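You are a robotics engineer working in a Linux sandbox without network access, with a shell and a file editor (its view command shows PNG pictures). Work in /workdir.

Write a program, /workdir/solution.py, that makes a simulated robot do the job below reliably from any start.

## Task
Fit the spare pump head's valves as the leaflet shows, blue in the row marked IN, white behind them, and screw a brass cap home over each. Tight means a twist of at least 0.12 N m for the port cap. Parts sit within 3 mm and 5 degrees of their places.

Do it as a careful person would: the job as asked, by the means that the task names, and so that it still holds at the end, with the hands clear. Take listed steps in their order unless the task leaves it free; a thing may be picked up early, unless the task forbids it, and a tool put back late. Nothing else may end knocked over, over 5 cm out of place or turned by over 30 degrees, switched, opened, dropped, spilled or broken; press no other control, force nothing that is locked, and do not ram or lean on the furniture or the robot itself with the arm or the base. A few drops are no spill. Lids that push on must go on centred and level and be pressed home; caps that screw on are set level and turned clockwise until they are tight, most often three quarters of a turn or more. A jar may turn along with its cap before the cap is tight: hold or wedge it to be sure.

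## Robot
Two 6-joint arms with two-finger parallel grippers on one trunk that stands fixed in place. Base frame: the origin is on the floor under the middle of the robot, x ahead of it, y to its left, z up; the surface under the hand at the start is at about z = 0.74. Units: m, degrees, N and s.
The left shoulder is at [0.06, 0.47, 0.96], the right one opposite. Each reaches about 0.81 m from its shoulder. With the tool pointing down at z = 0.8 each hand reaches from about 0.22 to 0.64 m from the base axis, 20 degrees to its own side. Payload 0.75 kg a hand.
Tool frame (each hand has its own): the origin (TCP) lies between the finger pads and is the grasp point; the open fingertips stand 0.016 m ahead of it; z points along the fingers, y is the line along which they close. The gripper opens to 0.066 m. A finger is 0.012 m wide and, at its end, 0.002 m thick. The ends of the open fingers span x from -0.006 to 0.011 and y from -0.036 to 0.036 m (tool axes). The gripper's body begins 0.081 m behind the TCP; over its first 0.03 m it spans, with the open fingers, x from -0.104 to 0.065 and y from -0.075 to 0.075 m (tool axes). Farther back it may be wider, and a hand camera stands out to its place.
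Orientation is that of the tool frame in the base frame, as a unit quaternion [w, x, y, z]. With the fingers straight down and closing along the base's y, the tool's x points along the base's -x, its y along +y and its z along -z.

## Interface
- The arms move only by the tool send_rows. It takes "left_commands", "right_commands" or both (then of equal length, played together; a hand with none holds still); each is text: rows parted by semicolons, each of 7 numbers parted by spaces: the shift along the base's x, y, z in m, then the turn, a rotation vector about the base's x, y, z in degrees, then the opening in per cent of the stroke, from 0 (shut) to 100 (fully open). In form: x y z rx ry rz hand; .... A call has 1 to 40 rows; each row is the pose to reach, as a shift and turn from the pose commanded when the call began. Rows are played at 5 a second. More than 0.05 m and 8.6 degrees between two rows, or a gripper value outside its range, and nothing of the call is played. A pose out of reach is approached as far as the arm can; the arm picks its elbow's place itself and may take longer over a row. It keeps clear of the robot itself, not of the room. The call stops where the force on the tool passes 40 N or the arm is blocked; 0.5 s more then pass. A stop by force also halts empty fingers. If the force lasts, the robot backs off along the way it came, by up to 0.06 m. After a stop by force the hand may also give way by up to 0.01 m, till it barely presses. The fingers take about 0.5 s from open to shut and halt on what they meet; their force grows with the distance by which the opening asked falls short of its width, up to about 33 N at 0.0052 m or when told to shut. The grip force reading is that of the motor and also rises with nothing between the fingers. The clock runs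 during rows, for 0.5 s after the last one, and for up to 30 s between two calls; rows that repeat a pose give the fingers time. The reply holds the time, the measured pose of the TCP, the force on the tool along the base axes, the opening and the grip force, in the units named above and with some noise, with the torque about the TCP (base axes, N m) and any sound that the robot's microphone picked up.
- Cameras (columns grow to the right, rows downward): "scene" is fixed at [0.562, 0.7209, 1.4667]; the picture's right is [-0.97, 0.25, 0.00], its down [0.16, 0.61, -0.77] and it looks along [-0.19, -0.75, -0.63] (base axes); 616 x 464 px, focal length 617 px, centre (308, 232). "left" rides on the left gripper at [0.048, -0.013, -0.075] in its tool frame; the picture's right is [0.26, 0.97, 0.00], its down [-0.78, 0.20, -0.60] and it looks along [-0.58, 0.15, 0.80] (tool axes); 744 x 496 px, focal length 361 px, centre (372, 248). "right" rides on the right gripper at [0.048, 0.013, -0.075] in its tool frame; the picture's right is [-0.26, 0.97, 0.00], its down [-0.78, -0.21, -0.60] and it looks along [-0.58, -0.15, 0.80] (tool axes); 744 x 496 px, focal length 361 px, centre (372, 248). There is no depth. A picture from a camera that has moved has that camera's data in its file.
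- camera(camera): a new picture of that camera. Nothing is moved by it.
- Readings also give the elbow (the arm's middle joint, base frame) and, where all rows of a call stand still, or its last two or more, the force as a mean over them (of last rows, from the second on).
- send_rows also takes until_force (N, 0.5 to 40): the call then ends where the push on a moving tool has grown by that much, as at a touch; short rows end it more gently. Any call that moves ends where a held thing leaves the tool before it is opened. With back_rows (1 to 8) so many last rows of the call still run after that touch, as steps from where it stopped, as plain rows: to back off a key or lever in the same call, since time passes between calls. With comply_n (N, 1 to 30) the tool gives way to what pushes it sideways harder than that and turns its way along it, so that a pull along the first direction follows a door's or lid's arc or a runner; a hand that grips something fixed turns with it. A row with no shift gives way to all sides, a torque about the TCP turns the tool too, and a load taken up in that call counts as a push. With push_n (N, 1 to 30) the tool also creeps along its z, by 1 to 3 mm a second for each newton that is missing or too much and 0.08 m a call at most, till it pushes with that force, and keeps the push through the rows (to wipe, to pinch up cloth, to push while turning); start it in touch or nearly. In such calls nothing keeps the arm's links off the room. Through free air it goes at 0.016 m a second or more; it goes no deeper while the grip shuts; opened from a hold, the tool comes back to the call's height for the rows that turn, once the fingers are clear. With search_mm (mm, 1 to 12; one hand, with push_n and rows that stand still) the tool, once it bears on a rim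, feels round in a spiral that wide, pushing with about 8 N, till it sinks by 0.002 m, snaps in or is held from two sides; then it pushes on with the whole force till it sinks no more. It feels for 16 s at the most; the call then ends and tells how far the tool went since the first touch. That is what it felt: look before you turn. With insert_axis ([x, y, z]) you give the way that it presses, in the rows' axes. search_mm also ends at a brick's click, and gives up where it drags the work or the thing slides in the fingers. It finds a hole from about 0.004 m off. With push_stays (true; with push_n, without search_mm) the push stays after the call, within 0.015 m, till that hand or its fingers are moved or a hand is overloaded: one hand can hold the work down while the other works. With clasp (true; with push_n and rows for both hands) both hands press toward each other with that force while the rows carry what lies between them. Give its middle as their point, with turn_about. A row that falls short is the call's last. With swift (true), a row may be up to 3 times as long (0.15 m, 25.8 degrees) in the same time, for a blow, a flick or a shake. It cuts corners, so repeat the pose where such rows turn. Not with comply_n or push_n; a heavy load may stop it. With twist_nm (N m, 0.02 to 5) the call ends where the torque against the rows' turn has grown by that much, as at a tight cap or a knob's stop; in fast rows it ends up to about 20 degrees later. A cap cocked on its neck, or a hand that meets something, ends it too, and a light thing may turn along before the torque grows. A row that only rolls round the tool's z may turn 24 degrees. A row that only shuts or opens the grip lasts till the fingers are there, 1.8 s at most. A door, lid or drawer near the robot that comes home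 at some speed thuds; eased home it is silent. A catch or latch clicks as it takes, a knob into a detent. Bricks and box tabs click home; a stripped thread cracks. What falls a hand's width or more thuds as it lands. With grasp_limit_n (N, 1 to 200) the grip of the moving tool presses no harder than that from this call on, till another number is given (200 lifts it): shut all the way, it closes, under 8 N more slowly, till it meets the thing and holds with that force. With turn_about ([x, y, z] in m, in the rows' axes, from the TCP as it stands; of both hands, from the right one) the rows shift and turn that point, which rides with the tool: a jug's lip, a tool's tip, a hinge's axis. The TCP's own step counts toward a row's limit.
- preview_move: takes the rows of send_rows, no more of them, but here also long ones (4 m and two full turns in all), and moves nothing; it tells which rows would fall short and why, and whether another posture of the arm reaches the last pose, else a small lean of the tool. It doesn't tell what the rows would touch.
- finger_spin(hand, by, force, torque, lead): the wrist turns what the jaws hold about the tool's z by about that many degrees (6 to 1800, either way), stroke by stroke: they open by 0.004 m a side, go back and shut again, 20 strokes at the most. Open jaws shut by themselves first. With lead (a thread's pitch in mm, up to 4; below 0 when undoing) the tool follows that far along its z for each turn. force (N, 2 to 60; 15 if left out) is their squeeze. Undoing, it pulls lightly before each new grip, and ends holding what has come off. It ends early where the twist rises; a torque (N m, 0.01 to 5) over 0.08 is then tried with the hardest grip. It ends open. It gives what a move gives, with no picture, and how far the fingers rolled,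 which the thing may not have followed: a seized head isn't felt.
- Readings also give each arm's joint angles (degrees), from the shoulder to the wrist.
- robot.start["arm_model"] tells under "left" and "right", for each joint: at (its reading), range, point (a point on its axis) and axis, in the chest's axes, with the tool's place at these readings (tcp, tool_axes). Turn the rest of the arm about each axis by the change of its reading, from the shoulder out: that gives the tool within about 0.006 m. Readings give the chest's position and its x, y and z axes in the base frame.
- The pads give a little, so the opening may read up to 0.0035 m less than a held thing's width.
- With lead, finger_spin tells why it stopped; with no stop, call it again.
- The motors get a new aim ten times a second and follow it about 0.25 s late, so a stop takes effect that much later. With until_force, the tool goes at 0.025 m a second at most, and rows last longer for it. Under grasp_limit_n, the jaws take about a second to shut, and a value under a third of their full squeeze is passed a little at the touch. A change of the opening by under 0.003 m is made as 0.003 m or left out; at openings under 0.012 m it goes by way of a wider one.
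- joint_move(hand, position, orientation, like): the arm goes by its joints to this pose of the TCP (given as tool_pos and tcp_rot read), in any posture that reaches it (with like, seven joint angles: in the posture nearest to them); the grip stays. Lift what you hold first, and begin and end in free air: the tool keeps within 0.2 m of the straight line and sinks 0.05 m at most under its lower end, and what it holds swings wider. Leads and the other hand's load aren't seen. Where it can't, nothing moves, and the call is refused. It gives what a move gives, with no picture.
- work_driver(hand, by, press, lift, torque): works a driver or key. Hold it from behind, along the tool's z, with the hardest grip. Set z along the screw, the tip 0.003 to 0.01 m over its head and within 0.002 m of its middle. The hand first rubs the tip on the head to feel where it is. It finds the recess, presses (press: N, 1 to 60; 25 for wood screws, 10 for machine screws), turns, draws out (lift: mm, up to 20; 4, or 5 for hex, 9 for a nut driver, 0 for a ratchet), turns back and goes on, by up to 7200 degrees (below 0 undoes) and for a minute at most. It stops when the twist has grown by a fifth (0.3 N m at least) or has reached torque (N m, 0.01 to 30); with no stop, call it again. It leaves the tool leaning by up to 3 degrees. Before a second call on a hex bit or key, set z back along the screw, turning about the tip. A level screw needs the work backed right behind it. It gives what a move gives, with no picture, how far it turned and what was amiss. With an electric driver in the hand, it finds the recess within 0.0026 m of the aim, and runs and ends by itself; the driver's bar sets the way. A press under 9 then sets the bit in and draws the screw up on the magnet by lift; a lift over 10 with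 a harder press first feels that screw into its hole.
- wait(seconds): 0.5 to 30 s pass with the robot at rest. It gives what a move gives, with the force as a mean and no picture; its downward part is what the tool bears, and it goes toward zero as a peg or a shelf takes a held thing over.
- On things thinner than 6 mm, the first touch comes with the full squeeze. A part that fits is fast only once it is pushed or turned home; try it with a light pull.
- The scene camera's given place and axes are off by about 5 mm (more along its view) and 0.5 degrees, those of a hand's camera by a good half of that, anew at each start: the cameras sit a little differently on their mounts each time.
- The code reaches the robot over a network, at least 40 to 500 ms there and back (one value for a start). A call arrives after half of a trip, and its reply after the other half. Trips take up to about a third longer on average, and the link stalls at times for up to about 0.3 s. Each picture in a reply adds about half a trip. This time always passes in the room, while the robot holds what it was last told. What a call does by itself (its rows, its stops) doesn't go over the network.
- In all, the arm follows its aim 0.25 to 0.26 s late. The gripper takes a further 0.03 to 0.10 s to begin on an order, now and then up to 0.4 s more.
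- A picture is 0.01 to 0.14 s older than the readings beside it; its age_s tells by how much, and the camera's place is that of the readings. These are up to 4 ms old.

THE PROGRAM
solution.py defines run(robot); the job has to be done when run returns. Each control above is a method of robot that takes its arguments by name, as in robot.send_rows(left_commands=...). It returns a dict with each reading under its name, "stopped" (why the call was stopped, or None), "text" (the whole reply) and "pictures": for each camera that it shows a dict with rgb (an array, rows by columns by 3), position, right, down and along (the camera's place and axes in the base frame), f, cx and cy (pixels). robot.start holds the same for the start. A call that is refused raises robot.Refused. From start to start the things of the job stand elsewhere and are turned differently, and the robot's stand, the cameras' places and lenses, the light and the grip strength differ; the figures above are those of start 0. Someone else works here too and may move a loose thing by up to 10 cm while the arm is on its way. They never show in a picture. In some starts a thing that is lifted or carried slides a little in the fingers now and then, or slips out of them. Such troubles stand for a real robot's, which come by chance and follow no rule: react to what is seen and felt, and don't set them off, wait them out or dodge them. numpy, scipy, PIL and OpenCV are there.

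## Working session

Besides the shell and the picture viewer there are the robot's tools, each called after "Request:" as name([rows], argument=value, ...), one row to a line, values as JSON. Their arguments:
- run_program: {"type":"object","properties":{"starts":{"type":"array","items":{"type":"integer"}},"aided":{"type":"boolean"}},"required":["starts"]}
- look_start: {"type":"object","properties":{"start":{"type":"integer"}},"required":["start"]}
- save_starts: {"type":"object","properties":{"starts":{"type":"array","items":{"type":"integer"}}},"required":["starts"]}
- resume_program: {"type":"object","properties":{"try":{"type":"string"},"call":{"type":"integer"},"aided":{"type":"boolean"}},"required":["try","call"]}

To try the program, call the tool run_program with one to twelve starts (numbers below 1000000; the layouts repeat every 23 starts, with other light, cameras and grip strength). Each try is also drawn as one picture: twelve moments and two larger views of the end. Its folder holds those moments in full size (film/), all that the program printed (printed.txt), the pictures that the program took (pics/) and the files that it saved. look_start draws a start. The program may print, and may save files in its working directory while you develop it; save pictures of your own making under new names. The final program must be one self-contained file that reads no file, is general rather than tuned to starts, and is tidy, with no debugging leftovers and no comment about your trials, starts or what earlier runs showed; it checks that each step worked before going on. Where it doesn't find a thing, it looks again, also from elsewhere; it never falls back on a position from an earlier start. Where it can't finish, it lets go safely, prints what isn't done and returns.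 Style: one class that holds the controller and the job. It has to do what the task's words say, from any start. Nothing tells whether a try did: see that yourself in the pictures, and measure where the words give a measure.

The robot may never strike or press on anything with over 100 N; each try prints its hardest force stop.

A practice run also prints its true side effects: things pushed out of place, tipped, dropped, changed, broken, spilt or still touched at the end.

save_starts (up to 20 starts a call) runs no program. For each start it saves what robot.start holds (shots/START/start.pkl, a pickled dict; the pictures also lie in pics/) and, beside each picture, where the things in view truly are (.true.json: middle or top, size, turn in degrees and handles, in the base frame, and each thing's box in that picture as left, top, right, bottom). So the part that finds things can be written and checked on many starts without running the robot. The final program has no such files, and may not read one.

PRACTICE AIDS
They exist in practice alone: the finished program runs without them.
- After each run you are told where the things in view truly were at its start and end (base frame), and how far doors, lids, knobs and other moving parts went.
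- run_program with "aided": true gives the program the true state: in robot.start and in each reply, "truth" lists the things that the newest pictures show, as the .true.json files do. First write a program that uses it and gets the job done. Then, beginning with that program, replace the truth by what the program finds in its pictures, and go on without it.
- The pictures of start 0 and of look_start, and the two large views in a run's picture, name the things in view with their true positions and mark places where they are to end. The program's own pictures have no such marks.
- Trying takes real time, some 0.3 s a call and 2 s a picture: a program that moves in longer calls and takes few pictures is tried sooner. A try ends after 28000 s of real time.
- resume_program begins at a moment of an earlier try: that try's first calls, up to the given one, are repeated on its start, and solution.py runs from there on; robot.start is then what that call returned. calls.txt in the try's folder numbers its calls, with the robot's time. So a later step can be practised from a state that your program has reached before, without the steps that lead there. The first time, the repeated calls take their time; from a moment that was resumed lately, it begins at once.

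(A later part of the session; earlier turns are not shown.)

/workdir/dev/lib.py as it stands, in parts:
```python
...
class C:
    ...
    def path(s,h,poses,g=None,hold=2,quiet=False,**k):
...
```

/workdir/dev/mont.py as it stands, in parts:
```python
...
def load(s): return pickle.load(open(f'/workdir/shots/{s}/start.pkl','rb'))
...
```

```bash
cd /workdir; cat dev/p2_job.py | head -520
```

```text
Kind = namedtuple("Kind", "name outline radius height hold width opening seat")
BLUE = Kind("blue valve", valve_outline, *np.array([10, 26, 20, 13.5, 30, 20]) * MM)
WHITE = BLUE._replace(name="white valve")
CAP = Kind("cap", cap_outline, *np.array([15, 22, 15, 21, 37, 33]) * MM)
CAP_RESTS, PITCH, STROKE = 37.8 * MM, 1.5 * MM, 60
TURNING_GRIP = 20

JOINTS = [0, 1, 3, 4, 5, 6]
WIDE = 0.066
TIP, WRIST = np.array([3, 0, 15.5]) * MM, np.array([0, 0, -0.2])
GAZE = np.array([-0.037, 0, 0.244])
MOUNT = np.array([[0.2561, -0.7757, -0.5767, 0.0482], [0.9667, 0.2055, 0.1528, -0.01274],
                  [0, -0.5966, 0.8026, -0.0746], [0, 0, 0, 1]])
ROBOT_FRONT = 0.166
SAFE = 0.085
SURVEY = [(-0.03, 0), (-0.12, 0), (0.06, 0), (-0.21, 0), (0.13, 0), (-0.07, -0.12), (0.03, -0.12), (0.03, 0.12),
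          (-0.07, 0.12), (-0.17, 0.12), (-0.17, -0.12), (-0.29, 0)]
TILTS = np.arange(0, 52, 3.0)[:, None]

MODEL_SPREAD = np.r_[np.array([0.7, 1, 1, 2, 2, 3, 1.5, 2, 6, 6, 0.2, 0.2, 0.2]) * RAD, [1 * MM] * 3,
                     0.012, 0.012, 0.003, 1 * RAD, [0.1 * RAD] * 3, [0.4 * MM] * 3]
AIM_SPREAD = np.array([0.7 * RAD] * 3 + [8 * MM] * 3)
LEAD_SPREAD = np.array([0.05, 0.15, 0.1, 0.05, 0.08, 0.05, 0.03, 0.3, 0.2, 0.05, 0.1, 0.03]) * RAD
REST_SPREAD = np.array([0.15 * RAD] * 3 + [0.8 * MM] * 3)


class Setback(Exception):
    """A step did not work out."""


def wrap(angle, period=360):
    return (angle + period / 2) % period - period / 2


def yaw_of(pose):
    return np.degrees(np.arctan2(pose[1, 0], pose[0, 0]))


def lean_of(pose):
    return np.degrees(np.arccos(np.clip(pose[2, 2], -1, 1)))


def standing(point, yaw=0):
    return frame((0, 0, yaw * RAD), point)


def tool_axes(heading, tilt):
    """The tool's x, y and z as rows, leaning towards a heading with the jaws level. Arrays broadcast."""
    h, t = np.broadcast_arrays(np.radians(heading), np.radians(tilt))
    y = np.stack([-np.sin(h), np.cos(h), 0 * h], -1)
    z = np.stack([np.sin(t) * np.cos(h), np.sin(t) * np.sin(h), -np.cos(t)], -1)
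    return np.stack([np.cross(y, z), y, z], -2)


def tool_pose(point, heading, tilt):
    pose = np.eye(4)
    pose[:3, :3] = tool_axes(heading, tilt).T
    pose[:3, 3] = point - pose[:3, :3] @ TIP
    return pose


def stance_of(pose):
    heading = np.arctan2(-pose[0, 1], pose[1, 1])
    tilt = np.arctan2(pose[:2, 2] @ [np.cos(heading), np.sin(heading)], -pose[2, 2])
    return apply(pose, TIP), heading / RAD, tilt / RAD


def backed_off(point, heading, tilt):
    """The place at travelling height from which the tool comes to a point along its own axis."""
    along = tool_axes(heading, tilt)[..., 2, :]
    return point + along * (SAFE - point[2]) / along[..., 2:]


def line(a, b, pace=0.03, swing=7.6):
    """Poses in even steps from a, which is left out, to b."""
    turn, shift = twist_of(inv(a) @ b)[:3], b[:3, 3] - a[:3, 3]
    count = int(max(np.linalg.norm(shift) / pace, np.linalg.norm(turn) / (swing * RAD))) + 1
    return [frame(shift=shift * share) @ a @ frame(turn * share) for share in np.arange(1, count + 1) / count]


def hand_points(opening):
    """Points on the outside of the fingers, the camera and the gripper's body, in the tool's frame."""
    finger = np.array([[-1.8, 0, 15.5], [7.9, 0, 15.5], [-1.8, 2.5, 15.5], [7.9, 2.5, 15.5], [-7, 9, 0], [11, 9, 0],
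                       [-13, 15, -15], [14, 15, -15], [-19, 22, -32], [18, 22, -32], [-29, 25, -58], [31, 25, -58]])
    body = np.array([[62, 8, -64], [62, 24, -64], [70, 24, -81], [32, 78, -76], [-32, 78, -76], [30, 75, -125],
                     [-30, 75, -125], [-104, 25, -76], [-108, 25, -111]])
    half = np.vstack([finger * MM + [0, opening / 2, 0], body * MM])
    return np.vstack([half, half * [1, -1, 1]])


def excess(value, easy, limit):
    """Nothing up to an easy value, then a cost that grows steeply and is 1 at the limit."""
    return np.maximum((value - easy) / (limit - easy), 0) ** 4


def on_plate(points, margin=0.0):
    return (np.abs(points[..., :2]) < PLATE + margin).all(-1)


def bench_colour(view):
    """The usual logarithmic colour of the bench around the head, or None where too little of it shows."""
    points = level_grid(np.arange(-0.25, 0.22, 3 * MM), np.arange(-0.24, 0.1, 3 * MM), 0)
    colour, shown = colours_at(view, points)
    shown &= ~on_plate(points, 0.02)
    return np.median(colour[shown], 0) if shown.sum() > 200 else None


def colour_masks(view, points, bench):
    """Which points of a grid look like each kind of part, which like the bench (None), and which are shown."""
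    colour, shown = colours_at(view, points)
    red, green, blue = np.moveaxis(colour - bench, -1, 0)
    warmth = red - blue
    masks = {None: np.abs(warmth) < 0.11, BLUE: warmth < -0.2, CAP: (warmth > 0.45) & (green - blue > warmth / 2),
             WHITE: (warmth > 0.12) & (warmth < 0.45) & (green > -0.3)}
    return {kind: mask & shown for kind, mask in masks.items()}, shown


def blobs(view, bench):
    """Kinds and places of the small patches on the bench whose colour is that of a valve or a cap."""
    cell = 1.5 * MM
    points = level_grid(np.arange(-0.42, 0.36, cell), np.arange(-0.4, 0.26, cell), 14 * MM)
    masks, shown = colour_masks(view, points, bench)
    rho = np.hypot(*np.mgrid[-22:23, -22:23]) * cell
    found = []
    for kind in (BLUE, WHITE, CAP):
        disc, ring = rho < 0.9 * kind.radius, np.abs(rho - kind.radius - 11 * MM) < 3 * MM
        inside = masked_mean(masks[kind], disc)
        around = masked_mean(masks[None], ring) / (masked_mean(shown, ring) + 0.01)
        score = cv2.GaussianBlur(inside * around, (0, 0), 2)
        peaks = (score == ndimage.maximum_filter(score, 19)) & (inside > 0.35) & (around > 0.45)
        found += [(kind, point * [1, 1, 0]) for point in points[peaks]]
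    return found


def looks_like(view, bench, kind, place):
    """Whether a part that stands here would have its own colour and the bench around it."""
    steps = np.arange(-0.06, 0.06, 1.5 * MM)
    points = level_grid(place[0] + steps, place[1] + steps, 0)
    masks, shown = colour_masks(view, points, bench)
    core, body, halo = (behind(points.reshape(-1, 3), view.pose[:3, 3], place, kind.radius + grow, 0,
                               kind.height + grow).reshape(shown.shape) for grow in (-3 * MM, 2 * MM, 7 * MM))
    brassy = kind is WHITE and masks[CAP][body].mean() > 0.1
    return masks[kind][core].mean() > 0.35 and masks[None][halo & ~body].mean() > 0.45 and not brassy


class PumpHeadJob:
    """The controller of both arms and the job that it does."""

    def __init__(self, robot):
        self.robot = robot
        self.reply = robot.start
        self.head = standing(BENCH_HEIGHT * UP)
        self.leaflet = (0, None, None)
        self.vote = 0
        self.parts = []
        self.filled = {}
        self.tight = set()
        self.arms = [self.make_arm("left", 1), self.make_arm("right", -1)]
        self.busy = None

    # ---- The arms' model

    def make_arm(self, name, side):
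        start = self.robot.start
        model = start["arm_model"][name]
        chest, tool = np.eye(4), np.eye(4)
        chest[:3] = np.vstack([start["chest axes"], start["chest position"]]).T
        tool[:3] = np.vstack([model["tool_axes"], model["tcp"]]).T
        axes = np.array(model["axis"])[JOINTS] @ chest[:3, :3].T
        points = apply(chest, np.array(model["point"])[JOINTS])
        mount = np.diag([1, side, 1, 1]) @ MOUNT @ np.diag([side, 1, 1, 1])
        arm = SimpleNamespace(
            name=name, side=side, zero=np.radians(model["at"])[JOINTS], points=points,
            axes=axes / np.linalg.norm(axes, axis=1, keepdims=True), tool=nudge(twist_of(chest @ tool)),
            links=np.linalg.norm(np.diff(points[[1, 2, 4]], axis=0), axis=1), mount=nudge(twist_of(mount)),
            errors=np.zeros(26), doubt=np.diag(MODEL_SPREAD ** 2), sighted=False,
            leads=np.zeros(12), lead_doubt=np.diag(np.r_[AIM_SPREAD, LEAD_SPREAD] ** 2), opening=WIDE, held=None,
            load=None)
        self.read(arm)
        arm.aim = arm.reading
        return arm

    @staticmethod
    def chain(arm, q):
        """The tool's pose in the base frame at these joint angles, with the joints' axes and a point on each."""
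        pose, axes, points = np.eye(4), [], []
        for axis, point, angle in zip(arm.axes, arm.points, q - arm.zero):
            axes.append(pose[:3, :3] @ axis)
            points.append(pose[:3, :3] @ point + pose[:3, 3])
            joint = frame(axis * angle)
            joint[:3, 3] = point - joint[:3, :3] @ point
            pose = pose @ joint
        return pose @ arm.tool, np.array(axes), np.array(points)

    def levers(self, arm, q):
        """The lever of the hand's weight about each joint."""
        pose, axes, points = self.chain(arm, q)
        arms = apply(pose, [0, 0, -0.1]) - points
        return arms[:, 0] * axes[:, 1] - arms[:, 1] * axes[:, 0]

    def jacobian(self, arm, q):
        """The tool's turn and shift in its own axes for each joint."""
        pose, axes, points = self.chain(arm, q)
        return np.hstack([axes @ pose[:3, :3], np.cross(axes, pose[:3, 3] - points) @ pose[:3, :3]]).T

    def true_pose(self, arm, q=None, errors=None):
        """Where the tool truly is when the motors read q.

        The errors are: six joint offsets, four joints' bending under weight, the tool's own offset, the head's
        shift and turn, and a remainder that holds only near the last sighting.
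        """
        q = arm.q if q is None else q
        e = arm.errors if errors is None else errors
        bent = q + e[:6] + np.r_[0, e[6:10], 0] * self.levers(arm, q)
        head = self.head @ frame((0, 0, e[19]), e[16:19])
        return inv(head) @ self.chain(arm, bent)[0] @ nudge(e[10:16] + e[20:26])

    def solve(self, arm, pose, q):
        """The motor readings near q that put the tool truly at a pose."""
        for _ in range(30):
            miss = twist_of(inv(self.true_pose(arm, q)) @ pose)
            if np.abs(miss).max() < 2e-5:
                return q
            jacobian = self.jacobian(arm, q + arm.errors[:6])
            step = np.linalg.solve(jacobian.T @ jacobian + 1e-6 * np.eye(6), jacobian.T @ miss)
            q = q + step / max(1, np.abs(step).max() / 0.3)
        raise Setback("a pose is out of reach")

    def read(self, arm):
        """Take over the last reply's readings; the tool's pose sharpens the rounded joint angles."""
        def reading(key):
            return np.array(self.reply[f"{arm.name}_{key}"], float)

        w, *vector = reading("tcp_rot")
        sine = np.linalg.norm(vector)
        arm.reading = frame(np.array(vector) * 2 * np.arctan2(sine, w) / sine, reading("tool_pos"))
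        q = np.radians(reading("joint angles"))[JOINTS]
        weight = 1 / np.array([0.06 * RAD] * 3 + [0.06 * MM] * 3)
        jacobian = self.jacobian(arm, q) * weight[:, None]
        miss = twist_of(inv(self.chain(arm, q)[0]) @ arm.reading) * weight
        arm.q = q + np.linalg.solve(jacobian.T @ jacobian + np.eye(6) / (0.03 * RAD) ** 2, jacobian.T @ miss)
        arm.width = float(reading("grip_width"))

    # ---- Moving

    def lead(self, arm, q, way):
        """How far each joint's aim has to lie beyond it to move it one way (1 or -1) or to hold it (0)."""
        lever = self.levers(arm, q)
        sag = np.array([0, 2.65, 1.15, 0, 1.0, 0]) * lever
        friction = np.array([0.16, 0.45, 0.25, 0.12, 0.27, 0.2]) + np.array([0, 1.37, 0.35, 0, 0, 0]) * np.abs(lever)
        return (way * friction - sag) * RAD + way * arm.leads[:6] + arm.leads[6:]

    def learn_leads(self, arm, q, way):
        """Correct the believed aim, friction and sag by how far from q a free move has ended."""
        jacobian = self.jacobian(arm, q)
        jacobian[3:] = arm.reading[:3, :3] @ jacobian[3:]
        slope, idle = np.hstack([np.eye(6), jacobian * way, jacobian]), jacobian * (way == 0) * RAD
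        arm.lead_doubt[6:, 6:] += np.diag((0.1 * LEAD_SPREAD) ** 2)
        doubt = slope @ arm.lead_doubt @ slope.T + np.diag(REST_SPREAD ** 2) + idle @ idle.T
        miss = jacobian @ (q - arm.q)
        doubt *= max(1, miss @ np.linalg.solve(doubt, miss) / 15)
        gain = arm.lead_doubt @ slope.T @ np.linalg.inv(doubt)
        change = gain @ miss
        arm.aim = frame(shift=-change[3:6]) @ arm.aim @ frame(-change[:3])
        arm.leads += change[6:]
        arm.lead_doubt -= gain @ slope @ arm.lead_doubt

    def send(self, arm, aims, opening, **options):
        """Set the jaws, then play commanded poses. Returns why the robot stopped, or None."""
        rows = [arm.aim] if opening != arm.opening or not aims else []
        rows += [pose for a, b in zip([arm.aim] + aims, aims) for pose in line(a, b, 0.048, 8.5)]
        arm.opening = opening
        for first in range(0, len(rows), 40):
            batch = rows[first:first + 40]
            numbers = [(*pose[:3, 3] - arm.aim[:3, 3], *twist_of(pose @ inv(arm.aim))[:3] / RAD, 100 * opening / WIDE)
                       for pose in batch]
            text = ";".join(" ".join(f"{number:.5f}" for number in row) for row in numbers)
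            self.reply = self.robot.send_rows(**{f"{arm.name}_commands": text}, **options)
            self.read(arm)
            arm.aim = batch[-1]
            stop = self.reply["stopped"] or ("out of reach" if "out of reach" in self.reply["text"] else None)
            if stop:
                arm.aim = self.chain(arm, arm.q + self.lead(arm, arm.q, 0))[0]
                arm.lead_doubt[:6, :6] += np.diag(AIM_SPREAD ** 2)
                return stop
        return None

    def follow(self, arm, poses, opening=None, touching=False, **options):
        """Take the tool through true poses, leading each joint by its friction and sag."""
        q, way, aims = arm.q, np.zeros(6), []
        for pose in poses:
            goal = self.solve(arm, pose, q)
            q, way = goal, np.sign(goal - q) * (np.abs(goal - q) > 0.02 * RAD)
            aims.append(self.chain(arm, q + self.lead(arm, q, way))[0])
        stop = self.send(arm, aims, arm.opening if opening is None else opening, **options)
        if not touching:
            if stop:
                raise Setback(f"the {arm.name} arm was stopped: {stop}")
            self.learn_leads(arm, q, way)
        return stop

    def move(self, arm, pose, pace=0.03, **options):
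        return self.follow(arm, line(self.true_pose(arm), pose, pace), **options)

    def settle(self, arm, pose, across=1.2 * MM, upright=1.5 * MM):
        """Move to a pose, again and again until the fingertips rest close enough to it."""
        for _ in range(6):
            miss = apply(self.true_pose(arm), TIP) - apply(pose, TIP)
            turn = np.linalg.norm(twist_of(inv(self.true_pose(arm)) @ pose)[:3])
            if np.hypot(*miss[:2]) < across and abs(miss[2]) < upright and turn < 1 * RAD:
                return
            self.move(arm, pose, 0.015)

    def grip(self, arm, opening, **options):
        self.send(arm, [], opening, **options)

    def travel(self, arm, point, heading, tilt, opening=None):
        """Rise clear of everything and cross over to a stance, by way of stances that the arm finds easy."""
        now = self.true_pose(arm)
        ends = []
        for place, turn, lean in (stance_of(now), (point, heading, tilt)):
            bearing = self.bearing(arm, place)
            ends.append(np.r_[place[:2], max(place[2], SAFE), bearing + wrap(turn - bearing), lean])
        span = ends[1] - ends[0]
        count = int(max(np.linalg.norm(span[:3]) / 0.029, np.linalg.norm(span[3:]) / 7)) + 2
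        turns, leans = np.arange(-30, 31, 3.0), np.arange(-24, 25, 3.0)[:, None]
        marks = [now, frame(shift=ends[0][:3] - apply(now, TIP)) @ now]
        for *place, turn, lean in np.linspace(*ends, count)[1:-1]:
            cost = self.strain(arm, np.array(place), turn + turns, lean + leans) + (turns ** 2 + leans ** 2) / 20 ** 2
            i, j = np.unravel_index(cost.argmin(), cost.shape)
            marks.append(tool_pose(place, turn + turns[j], lean + leans[i, 0]))
        marks += [tool_pose(ends[1][:3], heading, tilt), tool_pose(point, heading, tilt)]
        steps = [(a, b) for a, b in zip(marks, marks[1:]) if not np.allclose(a, b, atol=1e-4)]
        self.follow(arm, [pose for a, b in steps for pose in line(a, b)], opening)

    def park(self, arm):
        place = apply(inv(self.head), [0.28, 0.33 * arm.side, BENCH_HEIGHT + 0.3])
        self.travel(arm, place, -25 * arm.side - yaw_of(self.head), 0)

    def use(self, arm):
        """Give the bench to one arm and take the other out of its way."""
        if self.busy is not None and self.busy is not arm:
            self.park(self.busy)
        self.busy = arm
        if not arm.sighted:
            self.gaze(arm, -0.03, 0)
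        if not arm.sighted:
            raise Setback(f"the {arm.name} hand's camera does not find the pump head")

    # ---- Choosing stances

    def base_of(self, arm):
        """The base frame's pose in the head's frame, as this arm has found it."""
        return inv(self.head @ frame((0, 0, arm.errors[19]), arm.errors[16:19]))

    def bearing(self, arm, point):
        away = apply(self.head, point) - arm.points[1]
        return np.degrees(np.arctan2(away[1], away[0])) - yaw_of(self.head)

    def obstacles(self, point):
        """Everything on the bench but what is at the given point, as upright cylinders: x, y, radius and top."""
        tops = [self.filled[i].seat + self.filled[i].height if i in self.filled else RIM for i in range(6)]
        things = [(*port[:2], 19 * MM, RIM) for port in PORTS] + [(*p[:2], 13 * MM, top) for p, top in zip(PORTS, tops)]
        things += [(*part.pose[:2, 3], part.kind.radius, part.kind.height) for part in self.parts]
        for x, y in itertools.product((-MM, MM), repeat=2):
            things += [(74 * x, 25 * y, 14 * MM, 32 * MM), (24 * x, 8 * y, 15 * MM, 37 * MM),
                       (85 * x, 57 * y, 8 * MM, 13 * MM)]
        things = np.array(things)
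        distance = np.linalg.norm(things[:, :2] - point[:2], axis=1)
        return things[(distance > 8 * MM) & (distance < max(0.16, np.sort(distance)[3]))]

    def strain(self, arm, point, heading, tilt, opening=None):
        """How hard stances are for an arm; 1 is about the most that will do. With an opening, obstacles count."""
        base, axes = self.base_of(arm), tool_axes(heading, tilt)
        wrist = point + (WRIST - TIP) @ axes
        span = wrist - apply(base, arm.points[1])
        (upper, fore), reach = arm.links, np.linalg.norm(span, axis=-1)
        slope = np.arcsin(span[..., 2] / reach)
        upper_rise = slope + np.arccos(np.clip((upper ** 2 + reach ** 2 - fore ** 2) / (2 * upper * reach), -1, 1))
        fore_rise = slope - np.arccos(np.clip((fore ** 2 + reach ** 2 - upper ** 2) / (2 * fore * reach), -1, 1))
        turn, lean = np.radians(heading) - np.arctan2(span[..., 1], span[..., 0]), np.radians(tilt)
        ahead, aside, down = np.sin(lean) * np.cos(turn), np.sin(lean) * np.sin(turn), np.cos(lean)
        pitch = np.arccos(np.clip(ahead * np.cos(fore_rise) - down * np.sin(fore_rise), -1, 1))
        roll = np.arctan2(np.abs(aside), ahead * np.sin(fore_rise) + down * np.cos(fore_rise))
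        cost = (excess(reach, 0.555, 0.592) + excess(upper_rise / RAD, 18, 10.5) + excess(pitch / RAD, 35, 18)
                + excess(pitch / RAD, 100, 120) + excess(roll / RAD, 50, 100))
        hand = point[..., None, :] + (hand_points(WIDE if opening is None else opening) - TIP) @ axes
        front = np.where(hand[..., 2] > 0.09, apply(inv(base), hand)[..., 0], 1).min(-1)
        front = np.minimum(front, apply(inv(base), wrist + 0.01 * axes[..., 2, :])[..., 0] - 0.042)
        cost += excess(front - ROBOT_FRONT, 0.025, 0.003)
        _, normal, distance = self.leaflet
        if normal is not None:
            gap = np.maximum(distance + 0.33 * hand[..., 2] - hand @ normal, hand[..., 2] - 0.28)
            cost += excess(gap.min(-1), 0.03, 0.008)
        if opening is not None:
            x, y, radius, top = self.obstacles(point).T
            gaps, low = hand[..., 2].copy(), hand[..., 2] < 0.07
            px, py, pz = hand[low].T[..., None]
            gaps[low] = np.minimum(pz, np.maximum(np.hypot(px - x, py - y) - radius, pz - top)).min(-1)
            cost += excess(gaps.min(-1), 12 * MM, 2 * MM)
        return cost

    def easiest(self, arm, point, cost_of):
        """For each tilt, the least cost at a point and the heading that has it."""
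        turns = np.arange(-150, 151, 5.0)
        headings = self.bearing(arm, point) + turns
        cost = cost_of(headings) + 0.1 * (turns / 90) ** 2
        return cost.min(1), headings[cost.argmin(1)]

    def pick_stances(self, arm, part):
        point = part.pose[:3, 3] + part.kind.hold * UP

        def cost_of(headings):
            cost = self.strain(arm, point, headings, TILTS, part.kind.opening)
            cost += 0.5 * self.strain(arm, backed_off(point, headings, TILTS), headings, TILTS)
            return cost + (part.kind is CAP) * (wrap(headings - yaw_of(part.pose), 60) / 15) ** 2
        return self.easiest(arm, point, cost_of)

    def place_stances(self, arm, kind, port):
        """For a cap the heading is the middle of its strokes."""
        point = PORTS[port] + (kind.seat + kind.hold + 4 * MM * (kind is not CAP)) * UP
        turns = (-STROKE / 2, 0, STROKE / 2) if kind is CAP else (0,)
        return self.easiest(arm, point, lambda headings: np.max(
            [self.strain(arm, point, headings + turn, TILTS, kind.opening) for turn in turns], 0))

    def plan(self, kind, ports):
        """Pair the loose parts of a kind with the ports and return the next transfer."""
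        parts = [part for part in self.parts if part.kind is kind]
        costs, plans = np.full((len(ports), len(parts)), np.inf), {}
        for arm in self.arms:
            picks = [self.pick_stances(arm, part) for part in parts]
            places = [self.place_stances(arm, kind, port) for port in ports]
            for (i, place), (j, pick) in itertools.product(enumerate(places), enumerate(picks)):
                cost = place[0] + pick[0] + 0.2 * ((TILTS[:, 0] - 18) / 15) ** 2 + 0.4 * (arm is not self.arms[0])
                k = cost.argmin()
                if cost[k] < costs[i, j]:
                    costs[i, j] = cost[k]
                    plans[i, j] = SimpleNamespace(arm=arm, part=parts[j], port=ports[i], level=k, tilt=TILTS[k, 0],
                                                  pick=pick[1][k], place=place[1][k], cost=cost[k])
        return [plans[pair] for pair in zip(*optimize.linear_sum_assignment(costs ** 2))]

    # ---- Looking

    def look(self, arm):
        """A picture from an arm's camera, placed in the head's frame."""
        view = make_view(self.robot.camera(camera=arm.name)["pictures"][arm.name])
        hide_fingers(view, arm.mount, arm.width)
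        view.pose = self.true_pose(arm) @ arm.mount
        return view

    def fit_mount(self, arm, view):
        """Find how the hand's camera sits from the fingers' outline."""
        edges, spread = finger_outline(arm.width), [0.15 * RAD] * 3 + [3 * MM] * 3
        fit = search_outline(view, lambda eye: edges, inv(arm.mount), spread, 36, 5)
        fit = fit_outline(view, lambda eye: edges, inv(arm.mount), spread, fit.pose, (3, 2, 1, 1))
        if fit.share > 0.6:
            arm.mount = inv(fit.pose)
        return fit.share > 0.6

    def sight_head(self, arm, view):
        """Measure the head in a hand camera's picture and correct the arm's model and the view's pose by it."""
        def seen(errors):
            return inv(self.true_pose(arm, errors=errors) @ arm.mount)

        def outline(eye):
            return head_outline(eye, [port for port, kind in self.filled.items() if kind is CAP])

        errors, doubt = np.r_[arm.errors[:20], np.zeros(6)], np.diag(MODEL_SPREAD ** 2)
        doubt[:20, :20] = arm.doubt[:20, :20]
        guess = seen(errors)
        slope = np.array([twist_of(inv(guess) @ seen(errors + e * 1e-5)) for e in np.eye(26)]).T / 1e-5
        spread = 2 * np.sqrt(np.diag(slope @ doubt @ slope.T)) + ([0.2 * RAD] * 3 + [1 * MM] * 3)
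        if arm.sighted:
            fit = search_outline(view, outline, guess, spread, 16)
        else:
            rough = find_head(view, self.head @ inv(guess), self.head[2, 3]).pose
            fit = fit_outline(view, outline, rough @ standing(0 * UP, 180 * ((inv(guess) @ rough)[0, 0] < 0)), spread)
        if fit.share < 0.45 or fit.count < 100:
            return False
        noise = np.linalg.inv(fit.info + np.eye(6)) + np.diag([0.03 * RAD] * 3 + [0.1 * MM] * 3) ** 2
        gain = doubt @ slope.T @ np.linalg.inv(slope @ doubt @ slope.T + noise)
        change = np.zeros(26)
        for _ in range(3):
            change = gain @ (twist_of(inv(seen(errors + change)) @ fit.pose) + slope @ change)
        arm.errors, arm.doubt, arm.sighted = errors + change, doubt - gain @ slope @ doubt, True
        view.pose = inv(seen(arm.errors))
        return True

    @staticmethod
    def measure(view, outline, pose, spread, reach, yaws=(0,)):
        """Fit a part near a pose. spread is in degrees and millimetres. The fit's pose is in the head's frame."""
        spread = np.array(spread) * ([RAD] * 3 + [MM] * 3)
        fit = max((search_outline(view, outline, inv(view.pose) @ pose @ standing(0 * UP, yaw), spread, reach)
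                   for yaw in yaws), key=lambda fit: fit.score)
        fit.pose = view.pose @ fit.pose
        fit.found = fit.share > 0.5 and fit.count > 40
        return fit

    def locate_head(self):
        """Find the head roughly with the scene camera, or else with a hand's camera."""
        for arm in [None] + self.arms:
            view = make_view(self.robot.camera(camera="scene")["pictures"]["scene"]) if arm is None else self.look(arm)
            camera = view.pose if arm is None else self.head @ view.pose
            fit = find_head(view, camera, BENCH_HEIGHT)
            if fit.share > 0.45 and fit.count > 200:
                pose = camera @ fit.pose
                self.head = standing([*pose[:2, 3], BENCH_HEIGHT], yaw_of(pose) + 180 * (pose[:2, 1] @ pose[:2, 3] < 0))
                return
        raise Setback("the pump head is not to be seen")

    def scan(self, view):
        """Add the upright parts that a view shows to those known."""
        _, normal, distance = self.leaflet
        bench = bench_colour(view)
        for kind, point in [] if bench is None else blobs(view, bench):
            known = any(part.kind is kind and np.linalg.norm(part.pose[:3, 3] - point) < 12 * MM for part in self.parts)
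            if known or on_plate(point) or (normal is not None and point @ normal > distance):
                continue
```

```bash
cd /workdir; sed -n 512,740p dev/p2_job.py; cat dev/wrap.py; cat solution.py
```

```text
    def scan(self, view):
        """Add the upright parts that a view shows to those known."""
        _, normal, distance = self.leaflet
        bench = bench_colour(view)
        for kind, point in [] if bench is None else blobs(view, bench):
            known = any(part.kind is kind and np.linalg.norm(part.pose[:3, 3] - point) < 12 * MM for part in self.parts)
            if known or on_plate(point) or (normal is not None and point @ normal > distance):
                continue
            fit = self.measure(view, kind.outline, standing(point), [0.5, 0.5, 10, 6, 6, 1.5], 8,
                               (0, 20, 40) if kind is CAP else (0,))
            place = fit.pose[:3, 3]
            if fit.found and looks_like(view, bench, kind, place):
                self.parts = [part for part in self.parts if np.linalg.norm(part.pose[:3, 3] - place) > 18 * MM]
                self.parts.append(SimpleNamespace(kind=kind, pose=standing(place, yaw_of(fit.pose))))

    def gaze(self, arm, along, across):
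        """Look from well above at a spot that lies so far beyond and beside the head, as seen from the shoulder."""
        spot = apply(standing(0 * UP, self.bearing(arm, 0 * UP)), [along, across, 0])
        heading = self.bearing(arm, spot)
        points = spot - (GAZE - TIP) @ tool_axes(heading, TILTS[:, 0])
        k = (self.strain(arm, points, heading, TILTS[:, 0]) + 0.2 * (TILTS[:, 0] / 20) ** 2).argmin()
        self.travel(arm, points[k], heading, TILTS[k, 0], WIDE)
        view = self.look(arm)
        self.sight_head(arm, view)
        return view

    def missing(self):
        """The kinds of which fewer loose parts are known than are still needed."""
        caps = sum(kind is CAP for kind in self.filled.values())
        needed = {kind: sum(port not in self.filled for port in self.row(kind)) for kind in (BLUE, WHITE)}
        return [kind for kind, count in {**needed, CAP: 6 - caps}.items()
                if sum(part.kind is kind for part in self.parts) < count]

    def row(self, kind):
        """The ports for a kind of part, in the order of work."""
        if kind is CAP:
            return [3, 4, 5, 0, 1, 2]
        return [0, 1, 2] if (kind is BLUE) == (self.vote > 0) else [3, 4, 5]

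    def survey(self):
        """Look the bench over, from one place after another, for the labels, the leaflet and the loose parts."""
        arm = self.arms[0]
        self.use(arm)
        self.parts = []
        for count, spot in enumerate(SURVEY):
            view = self.gaze(arm, *spot)
            if not self.filled:
                self.vote += label_vote(view)
            if count < 3:
                self.leaflet = max(self.leaflet, leaflet_foot(view), key=lambda foot: foot[0])
            self.scan(view)
            if count >= 2 and abs(self.vote) > 0.5 and not self.missing():
                return
        if abs(self.vote) < 0.2:
            raise Setback("the labels IN and OUT cannot be read")

    def prepare(self):
        for arm in self.arms:
            self.fit_mount(arm, make_view(self.robot.start["pictures"][arm.name]))
            self.park(arm)
        self.locate_head()
        self.arms.sort(key=lambda arm: np.linalg.norm(arm.points[1] - self.head[:3, 3]))
        self.survey()

    # ---- Handling parts

    def refind(self, arm, part, doubt, reach, yaws=(0,)):
        """Look for a loose part where it should stand and note its place anew."""
        view = self.look(arm)
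        self.sight_head(arm, view)
        yaws = yaws if part.kind is CAP else (0,)
        fit = self.measure(view, part.kind.outline, part.pose, [0.5, 0.5, 8, doubt, doubt, 1.5], reach, yaws)
        if not fit.found:
            raise Setback(f"a {part.kind.name} is no longer where it was")
        part.pose = standing(fit.pose[:3, 3], yaw_of(fit.pose))
        return view

    def fetch(self, plan):
        """Take a part from the bench and measure how it sits in the jaws."""
        arm, part, kind, tilt = plan.arm, plan.part, plan.part.kind, plan.tilt

        def grasp():
            return part.pose[:3, 3] + kind.hold * UP

        self.use(arm)
        self.travel(arm, backed_off(grasp(), plan.pick, tilt), plan.pick, tilt, kind.opening)
        self.scan(self.refind(arm, part, 6, 30, (0, 20, 40)))
        heading = self.pick_stances(arm, part)[1][plan.level]
        if abs(heading - plan.pick) > 12:
            self.travel(arm, backed_off(grasp(), heading, tilt), heading, tilt)
        self.move(arm, tool_pose(grasp() + 3 * MM * UP, heading, tilt), 0.02)
        self.refind(arm, part, 3, 16)
        self.settle(arm, tool_pose(grasp(), heading, tilt), upright=1 * MM)
        self.grip(arm, 0, grasp_limit_n=200)
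        if abs(arm.width - kind.width) > 2.5 * MM:
            raise Setback(f"the jaws did not close squarely on the {kind.name}")
        part.pose = standing(part.pose[:3, 3], heading)
        self.refind(arm, part, 3, 12)
        self.parts = [other for other in self.parts if other is not part]
        arm.load, arm.held = part, inv(self.true_pose(arm)) @ part.pose

    @staticmethod
    def carrying(arm, base, heading):
        """The tool's pose that has the held part upright with its base at a point."""
        tool = inv(arm.held)
        return standing(base, heading - stance_of(tool)[1]) @ tool

    def check_hold(self, arm):
        """Sight the head and measure the held part again, which may have slid."""
        kind, view = arm.load.kind, self.look(arm)
        self.sight_head(arm, view)
        guess = self.true_pose(arm) @ arm.held
        firm = self.measure(view, kind.outline, guess, [0.3, 0.5, 0.3, 0.5, 0.5, 0.5], 3)
        slid = self.measure(view, kind.outline, guess, [2, 8, 2, 4, 1, 4], 24)
        fit = slid if slid.score > firm.score + 4 else firm
        if not fit.found or abs(arm.width - kind.width) > 2.5 * MM:
            raise Setback(f"the {kind.name} is no longer held as it was")
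        arm.held = inv(self.true_pose(arm)) @ fit.pose

    def fit_valve(self, plan):
        """Lower the held valve into its pocket, let go just above the floor, and see that it sits."""
        arm, kind, port, heading = plan.arm, plan.part.kind, PORTS[plan.port], plan.place
        spot = apply(standing(port, self.bearing(arm, port)), [-0.6 * MM, 0, 0])
        self.travel(arm, *stance_of(self.carrying(arm, spot + (RIM + 10 * MM) * UP, heading)))
        self.check_hold(arm)
        self.settle(arm, self.carrying(arm, spot + (RIM + 3 * MM) * UP, heading), upright=3 * MM)
        for _ in range(8):
            corner = apply(inv(arm.held), hand_points(kind.width))[:, 2].min()
            depth = np.clip(RIM + 1.5 * MM - corner, kind.seat + 2 * MM, kind.seat + 6 * MM)
            self.move(arm, self.carrying(arm, spot + depth * UP, heading), 0.005, touching=True)
            if (self.true_pose(arm) @ arm.held)[2, 3] < kind.seat + 7.5 * MM:
                break
            self.move(arm, self.carrying(arm, spot + (kind.seat + 15 * MM) * UP, heading), touching=True)
            self.check_hold(arm)
        else:
            raise Setback(f"the {kind.name} does not go into its pocket")
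        self.grip(arm, kind.width + 5 * MM)
        arm.load = None
        self.travel(arm, backed_off(port + (RIM + 5 * MM) * UP, heading, min(plan.tilt, 27)), heading, plan.tilt)
        view = self.look(arm)
        self.sight_head(arm, view)
        fit = self.measure(view, in_port(kind.outline, kind.seat), standing(port + kind.seat * UP),
                           [3, 3, 0.1, 0.7, 0.7, 4], 20)
        if not fit.found or abs(fit.pose[2, 3] - kind.seat) > 2.5 * MM:
            raise Setback(f"the {kind.name} does not sit in its pocket")
        self.filled[plan.port] = kind

    def sweep(self, arm, plan, height, start, end):
        """Tool poses that turn about a port from one angle of the stroke to another, clockwise as it grows."""
        angles = np.linspace(start, end, int(abs(end - start) / 7.6) + 2)[1:]
        return [self.carrying(arm, PORTS[plan.port] + height * UP, plan.place + STROKE / 2 - angle) for angle in angles]

    def set_cap(self, plan):
        """Set the held cap level on its port and give it the first stroke."""
        arm, port, heading = plan.arm, PORTS[plan.port], plan.place + STROKE / 2
        self.travel(arm, *stance_of(self.carrying(arm, port + (RIM + 15 * MM) * UP, heading)))
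        self.check_hold(arm)
        self.settle(arm, self.carrying(arm, port + (RIM + 9 * MM) * UP, heading), 0.9 * MM, 2 * MM)
        self.move(arm, self.carrying(arm, port + (CAP_RESTS - 3 * MM) * UP, heading), 0.003, touching=True)
        if (self.true_pose(arm) @ arm.held)[2, 3] > CAP_RESTS + 1.3 * MM:
            raise Setback("the cap does not go into its port")
        arm.load = None
        self.filled[plan.port] = CAP
        self.follow(arm, self.sweep(arm, plan, CAP_RESTS - 4 * MM, 0, STROKE), touching=True, twist_nm=0.25)

    def measure_cap(self, arm, plan, height):
        """The height of the cap on a port and the angle of the stroke at which the jaws meet its flats."""
        view = self.look(arm)
        self.sight_head(arm, view)
        pose = standing(PORTS[plan.port] + height * UP, plan.place + STROKE / 2)
        fit = self.measure(view, in_port(cap_outline, height), pose, [1.5, 1.5, 8, 0.5, 0.5, 2], 8, (0, 20, 40))
        if not fit.found or lean_of(fit.pose) > 4:
            raise Setback("the cap does not stand level on its port")
        return fit.pose[2, 3], (yaw_of(pose) - yaw_of(fit.pose) + 10) % 60 - 10

    def screw(self, plan):
        """Turn a cap stroke by stroke until it is down on the rim and so tight that the jaws ride up its flats."""
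        arm, height, angle, binds = plan.arm, CAP_RESTS, STROKE, False
        arm.held = inv(tool_pose(CAP.hold * UP, 0, plan.tilt))
        for stroke in range(45):
            self.follow(arm, self.sweep(arm, plan, height, angle, 0), CAP.opening)
            angle = 0
            if binds or stroke % 4 == 0:
                height, phase = self.measure_cap(arm, plan, height)
                if binds and height < CAP.seat + 0.9 * MM:
                    self.tight.add(plan.port)
                    return
                if abs(phase) > 5:
                    self.follow(arm, self.sweep(arm, plan, height, 0, phase))
                    angle = phase
            press = 3 * MM if height > CAP_RESTS - 0.6 * MM else 1 * MM
            step, binds = 20 if height < CAP.seat + 0.7 * MM else 2 * STROKE, False
            while angle < STROKE and not binds:
                start, angle = angle, min(angle + step, STROKE)
                stop = self.follow(arm, self.sweep(arm, plan, height - press, start, angle), 0, touching=True,
                                   twist_nm=0.25, grasp_limit_n=TURNING_GRIP)
                binds = bool(stop) or arm.width > 22.3 * MM
                height = max(height - PITCH * (angle - start) / 360, CAP.seat)
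            angle = wrap(plan.place + STROKE / 2 - stance_of(self.true_pose(arm))[1])
        raise Setback("a cap does not come tight")

    # ---- The job

    def transfer(self, kind, ports):
        plans = self.plan(kind, ports)
        if not plans:
            raise Setback(f"no {kind.name} is to be seen")
        plan = plans[0] if kind is CAP else max(plans, key=lambda plan: plan.cost)
        self.fetch(plan)
        if kind is CAP:
            self.set_cap(plan)
            self.screw(plan)
        else:
            self.fit_valve(plan)

    def run(self):
        self.prepare()
        for kind in (BLUE, WHITE, CAP):
            while ports := [port for port in self.row(kind) if self.filled.get(port) is not kind]:
                self.transfer(kind, ports)
        self.park(self.busy)


def run(robot):
    PumpHeadJob(robot).run()
"""debug wrapper around main.PumpHeadJob: logs to log.txt, saves views"""
import sys,pickle,time,traceback,os; sys.path.insert(0,'/workdir/dev')
import main
from main import *
np.set_printoptions(suppress=True,linewidth=220,formatter={'float':lambda x:'%.1f'%x})
def six(x): return np.r_[np.degrees(x[:3]),x[3:]*1000]
class Counting:
    def __init__(s,robot,n=0): s._r=robot; s.n=n; s.start=robot.start; s.Refused=robot.Refused
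    def __getattr__(s,k):
        f=getattr(s._r,k)
        def g(**kw): s.n+=1; return f(**kw)
        return g
LOG=open('log.txt','a',buffering=1)
class Dbg(PumpHeadJob):
    nv=0; keep=True
    def log(s,*a): print('%4.0f #%d'%(s.reply['t'],s.robot.n),*a,file=LOG)
    def send(s,arm,aims,opening,**o):
        stop=super().send(arm,aims,opening,**o); r=s.reply
        odd=[l for l in r['text'].split('\n') if l.strip() and not l.startswith(('left','right','chest','t:'))]+[l for l in r['text'].split('\n') if l.startswith(('left hand','right hand'))]
        p,h,t=stance_of(s.true_pose(arm))
        s.log('  ',arm.name[0],sys._getframe(2).f_code.co_name if 0 else '',len(aims),'tip',p*1000,'h%.1f t%.1f w%.1f'%(h,t,arm.width*1000),'F',np.array(r[arm.name+'_contact_force']),'Tz',r[arm.name+'_ft_torque'][2],*(['STOP',stop] if stop else []),*odd)
        return stop
    def learn_leads(s,arm,q,way):
        m=s.jacobian(arm,q)@(arm.q-q); m[3:]=(inv(s.head)@arm.reading)[:3,:3]@m[3:]
        s.log('        miss',six(m),'q',np.degrees(q).round()); super().learn_leads(arm,q,way)
    def look(s,arm):
        v=super().look(arm); s.nv+=1; v.n=s.nv; v.items=[]; v.arm=arm.name; s.flush(); s.view=v; v.raw=v.pose.copy()
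        s.log('  look',v.n); return v
    def flush(s):
        v=s.__dict__.pop('view',None)
        if v is None: return
        im=np.clip(v.rgb,0,255).astype('u1').copy()
        for outline,pose,col in v.items:
            pose=inv(v.pose)@pose
            for u,w in in_picture(v,outline(inv(pose)[:3,3]),pose)[2]: cv2.circle(im,(int(round(u)),int(round(w))),1,col,-1)
        cv2.imwrite('v%03d.jpg'%v.n,im[...,::-1],[1,85])
        if s.keep: pickle.dump(dict(png=cv2.imencode('.png',v.rgb.astype('u1'))[1],hidden=cv2.imencode('.png',v.hidden)[1],pose=v.pose,f=v.f,centre=v.centre,head=s.head,arm=v.arm,filled={k:x.name for k,x in s.filled.items()}),open('v%03d.pkl'%v.n,'wb'))
    def sight_head(s,arm,view):
        old=s.true_pose(arm); ok=super().sight_head(arm,view)
        s.log('  sight',ok,'%.2f %d'%(LAST[0].share,LAST[0].count),six(np.r_[twist_of(s.true_pose(arm)@inv(old))[:3],(s.true_pose(arm)-old)[:3,3]]))
        capped=[p for p,k in s.filled.items() if k is CAP]
        view.items.append((lambda e:head_outline(e,capped),np.eye(4),(255,0,0) if ok else (90,0,0))); return ok
    def measure(s,view,outline,pose,*a,**k):
        f=super().measure(view,outline,pose,*a,**k)
        s.log('  fit',outline.__name__[:5],f.found,'%.2f %d'%(f.share,f.count),f.pose[:3,3]*1000,'yaw %.1f lean %.1f'%(yaw_of(f.pose),lean_of(f.pose)),'moved',six(twist_of(inv(pose)@f.pose)))
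        if hasattr(view,'items'): view.items.append((outline,f.pose,(0,255,0) if f.found else (255,0,255)))
        return f
    def transfer(s,kind,ports):
        s.checkpoint(kind.name+str(ports)); super().transfer(kind,ports)
    def fetch(s,p):
        s.log('PLAN',p.arm.name,p.part.kind.name,p.part.pose[:2,3]*1000,'port',p.port,'tilt',p.tilt,'pick %.0f place %.0f cost %.2f'%(p.pick,p.place,p.cost)); super().fetch(p)
    def checkpoint(s,tag):
        d={k:v for k,v in s.__dict__.items() if k not in('robot','view')}; pickle.dump((d,s.robot.n),open('ck_%d.pkl'%s.robot.n,'wb')); s.log('CHECKPOINT',tag)
LAST=[None]
for name in ('search_outline','fit_outline'):
    def hook(f=getattr(main,name)):
        def g(*a,**k): LAST[0]=f(*a,**k); return LAST[0]
        return g
    setattr(main,name,hook())
def restore(robot,path,cls=Dbg):
    d,n=pickle.load(open('/workdir/runs/'+path,'rb')); c=cls.__new__(cls); c.__dict__.update(d); c.robot=Counting(robot,n)
    kinds={k.name:k for k in (BLUE,WHITE,CAP)}
    for p in c.parts: p.kind=kinds[p.kind.name]
    c.filled={p:kinds[k.name] for p,k in c.filled.items()}
    return c
def loadv(f):
    d=pickle.load(open(f,'rb')); p=d['pose']
    v=make_view(dict(rgb=cv2.imdecode(d['png'],1),right=p[:3,0],down=p[:3,1],along=p[:3,2],position=p[:3,3],f=d['f'],cx=d['centre'][0]+.5,cy=d['centre'][1]+.5))
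    v.hidden=cv2.imdecode(d['hidden'],0); v.d=d; return v
import sys; sys.path.insert(0,'/workdir/dev')
from wrap import *
def run(robot):
    j=Dbg(Counting(robot)); t0=time.time()
    try: j.run()
    except Setback as e: print('SETBACK',e); j.log('SETBACK',e)
    finally: j.flush()
    print('real %.0f'%(time.time()-t0),'filled',len(j.filled),'tight',len(j.tight))
```

```bash
cd /workdir; ls runs/018_start0 | head -80; cat runs/018_start0/log.txt | tail -40 | cut -c1-200
```

```text
calls.txt
ck_11.pkl
ck_28.pkl
ck_45.pkl
ck_61.pkl
film
film.png
log.txt
pics
printed.txt
solution.py
v001.jpg
v001.pkl
v002.jpg
v002.pkl
v003.jpg
v003.pkl
v004.jpg
v004.pkl
v005.jpg
v005.pkl
v006.jpg
v006.pkl
v007.jpg
v007.pkl
v008.jpg
v008.pkl
v009.jpg
v009.pkl
v010.jpg
v010.pkl
v011.jpg
v011.pkl
v012.jpg
v012.pkl
v013.jpg
v013.pkl
v014.jpg
v014.pkl
v015.jpg
v015.pkl
v016.jpg
v016.pkl
v017.jpg
v017.pkl
v018.jpg
v018.pkl
v019.jpg
v019.pkl
v020.jpg
v020.pkl
v021.jpg
v021.pkl
v022.jpg
v022.pkl
v023.jpg
v023.pkl
v024.jpg
v024.pkl
  88 #61 PLAN right white valve [172.2 65.4] port 5 tilt 18.0 pick 151 place 200 cost 0.42
  93 #62    l  16 tip [-51.6 -376.0 301.7] h109.5 t0.5 w18.4 F [7.0 -5.6 3.1] Tz -0.02
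  93 #62         miss [0.0 -0.5 0.2 2.8 1.4 1.7] q [34.0 -18.0 110.0 -2.0 89.0 5.0]
  96 #63    r  12 tip [121.8 2.8 213.5] h-177.1 t11.6 w65.9 F [-8.3 -10.3 -3.4] Tz -0.02
  96 #63         miss [-0.6 0.4 -0.3 5.1 -2.0 -1.6] q [48.0 33.0 60.0 0.0 75.0 -0.0]
  96 #64   look 20
  96 #64   sight True 0.59 566 [-2.6 0.9 -2.5 -7.5 0.4 0.2]
 100 #65    r  6 tip [192.7 56.0 84.0] h151.0 t17.8 w30.0 F [1.5 1.9 3.6] Tz -0.05
 100 #65         miss [-0.1 0.2 -0.3 2.0 1.0 -1.0] q [47.0 24.0 102.0 -17.0 40.0 38.0]
 100 #66   look 21
 100 #66   sight False 0.70 36 [0.0 0.0 0.0 0.0 0.0 0.0]
 100 #66   fit valve True 0.65 155 [172.9 65.7 0.7] yaw -0.0 lean 0.1 moved [0.1 0.0 -0.0 0.7 0.3 0.9]
 100 #66   fit valve False 0.25 97 [91.4 27.1 0.4] yaw -0.0 lean 0.0 moved [0.0 -0.0 -0.0 -6.1 2.6 0.4]
 100 #66   fit valve False 0.17 111 [139.4 126.7 -0.3] yaw 0.0 lean 0.0 moved [0.0 0.0 0.0 1.4 3.2 -0.3]
 102 #67    r  4 tip [172.1 64.7 23.9] h150.8 t17.7 w30.0 F [-6.2 -5.8 3.3] Tz -0.07
 102 #67         miss [-0.2 0.3 -0.0 -0.8 -0.9 0.1] q [45.0 34.0 99.0 -18.0 33.0 40.0]
 102 #68   look 22
 102 #68   sight False 0.00 0 [0.0 0.0 0.0 0.0 0.0 0.0]
 102 #68   fit valve True 0.62 152 [173.7 66.4 -0.8] yaw 0.0 lean 0.3 moved [0.2 0.2 -0.0 0.8 0.6 -1.6]
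 104 #69    r  1 tip [172.9 66.0 17.6] h150.3 t18.0 w30.0 F [-0.4 1.4 3.5] Tz -0.01
 104 #69         miss [-0.0 -0.0 0.4 -0.8 -0.3 -1.6] q [45.0 35.0 99.0 -19.0 33.0 40.0]
 105 #70    r  1 tip [175.5 66.7 16.2] h150.6 t17.5 w30.0 F [6.4 6.1 -4.5] Tz -0.02
 105 #70         miss [0.4 0.6 -0.1 1.6 0.3 -2.9] q [45.0 35.0 99.0 -19.0 33.0 40.0]
 106 #71    r  1 tip [174.5 66.4 17.3] h150.8 t18.0 w30.0 F [6.8 5.7 -4.3] Tz -0.01
 106 #71         miss [0.1 0.0 -0.1 0.7 0.1 -1.8] q [45.0 35.0 99.0 -19.0 33.0 40.0]
 107 #72    r  1 tip [172.3 65.5 19.0] h150.8 t18.0 w30.0 F [-0.2 -1.0 -5.5] Tz 0.06
 107 #72         miss [-0.2 -0.1 -0.1 -1.4 -0.8 -0.2] q [45.0 35.0 99.0 -19.0 33.0 40.0]
 108 #73    r  1 tip [173.2 66.6 19.7] h150.5 t18.2 w30.0 F [7.3 7.2 -5.6] Tz 0.01
 108 #73         miss [0.0 -0.2 0.2 -0.4 0.2 0.5] q [45.0 35.0 99.0 -19.0 33.0 40.0]
 109 #74    r  0 tip [174.1 66.3 19.8] h150.6 t17.9 w13.5 F [3.5 4.6 0.7] Tz 0.06
 109 #75   look 23
 109 #75   sight False 0.00 0 [0.0 0.0 0.0 0.0 0.0 0.0]
 109 #75   fit valve True 0.53 106 [174.1 66.8 -1.3] yaw 150.7 lean 0.3 moved [-0.2 -0.1 0.0 -0.1 -0.6 -0.5]
 112 #76    r  12 tip [50.7 23.8 66.5] h-159.4 t17.0 w13.5 F [-10.8 -9.4 0.7] Tz 0.03
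 112 #76         miss [-0.4 0.9 -0.1 1.4 -0.8 -4.5] q [44.0 51.0 56.0 6.0 58.0 -27.0]
 112 #77   look 24
 112 #77   sight True 0.63 255 [-0.2 -0.0 0.2 0.9 -0.3 2.0]
 112 #77   fit valve False 0.40 106 [51.7 23.8 47.5] yaw -159.1 lean 1.0 moved [-0.1 0.1 -0.0 -0.3 -0.0 0.1]
 112 #77   fit valve False 0.48 106 [52.6 24.1 48.3] yaw -159.1 lean 1.6 moved [-1.3 0.6 -0.0 -1.2 0.0 0.8]
 112 #77 SETBACK the white valve is no longer held as it was
```

```bash
cd /workdir; cat dev/z.py; python3 - <<'E'
import sys; sys.path.insert(0,'dev')
import pickle,cv2,numpy as np
ims=[]
for n in (22,23,24):
    d=pickle.load(open(f'runs/018_start0/v{n:03d}.pkl','rb')); im=cv2.imdecode(d['png'],1)[...,::-1]
    o=cv2.imread(f'runs/018_start0/v{n:03d}.jpg')
    a=cv2.resize(im[130:330,270:470],None,fx=2.5,fy=2.5,interpolation=cv2.INTER_CUBIC); b=cv2.resize(o[130:330,270:470],None,fx=2.5,fy=2.5,interpolation=cv2.INTER_CUBIC)
    ims.append(np.vstack([a,b]))
cv2.imwrite('view/a.png',np.hstack(ims))
E
```

```text
import sys,cv2,numpy as np
# zoom: cols scale x y w h files...
cols,sc,x,y,w,h=int(sys.argv[1]),float(sys.argv[2]),*map(int,sys.argv[3:7])
ims=[]
for f in sys.argv[7:]:
    im=cv2.resize(cv2.imread(f)[y:y+h,x:x+w],None,fx=sc,fy=sc,interpolation=cv2.INTER_CUBIC)
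    cv2.putText(im,f.split('/')[-1][:-4],(5,20),0,0.6,(0,0,255),2); ims.append(im)
while len(ims)%cols: ims.append(ims[0]*0)
cv2.imwrite('/workdir/view/a.png',np.vstack([np.hstack(ims[i:i+cols]) for i in range(0,len(ims),cols)]))
```

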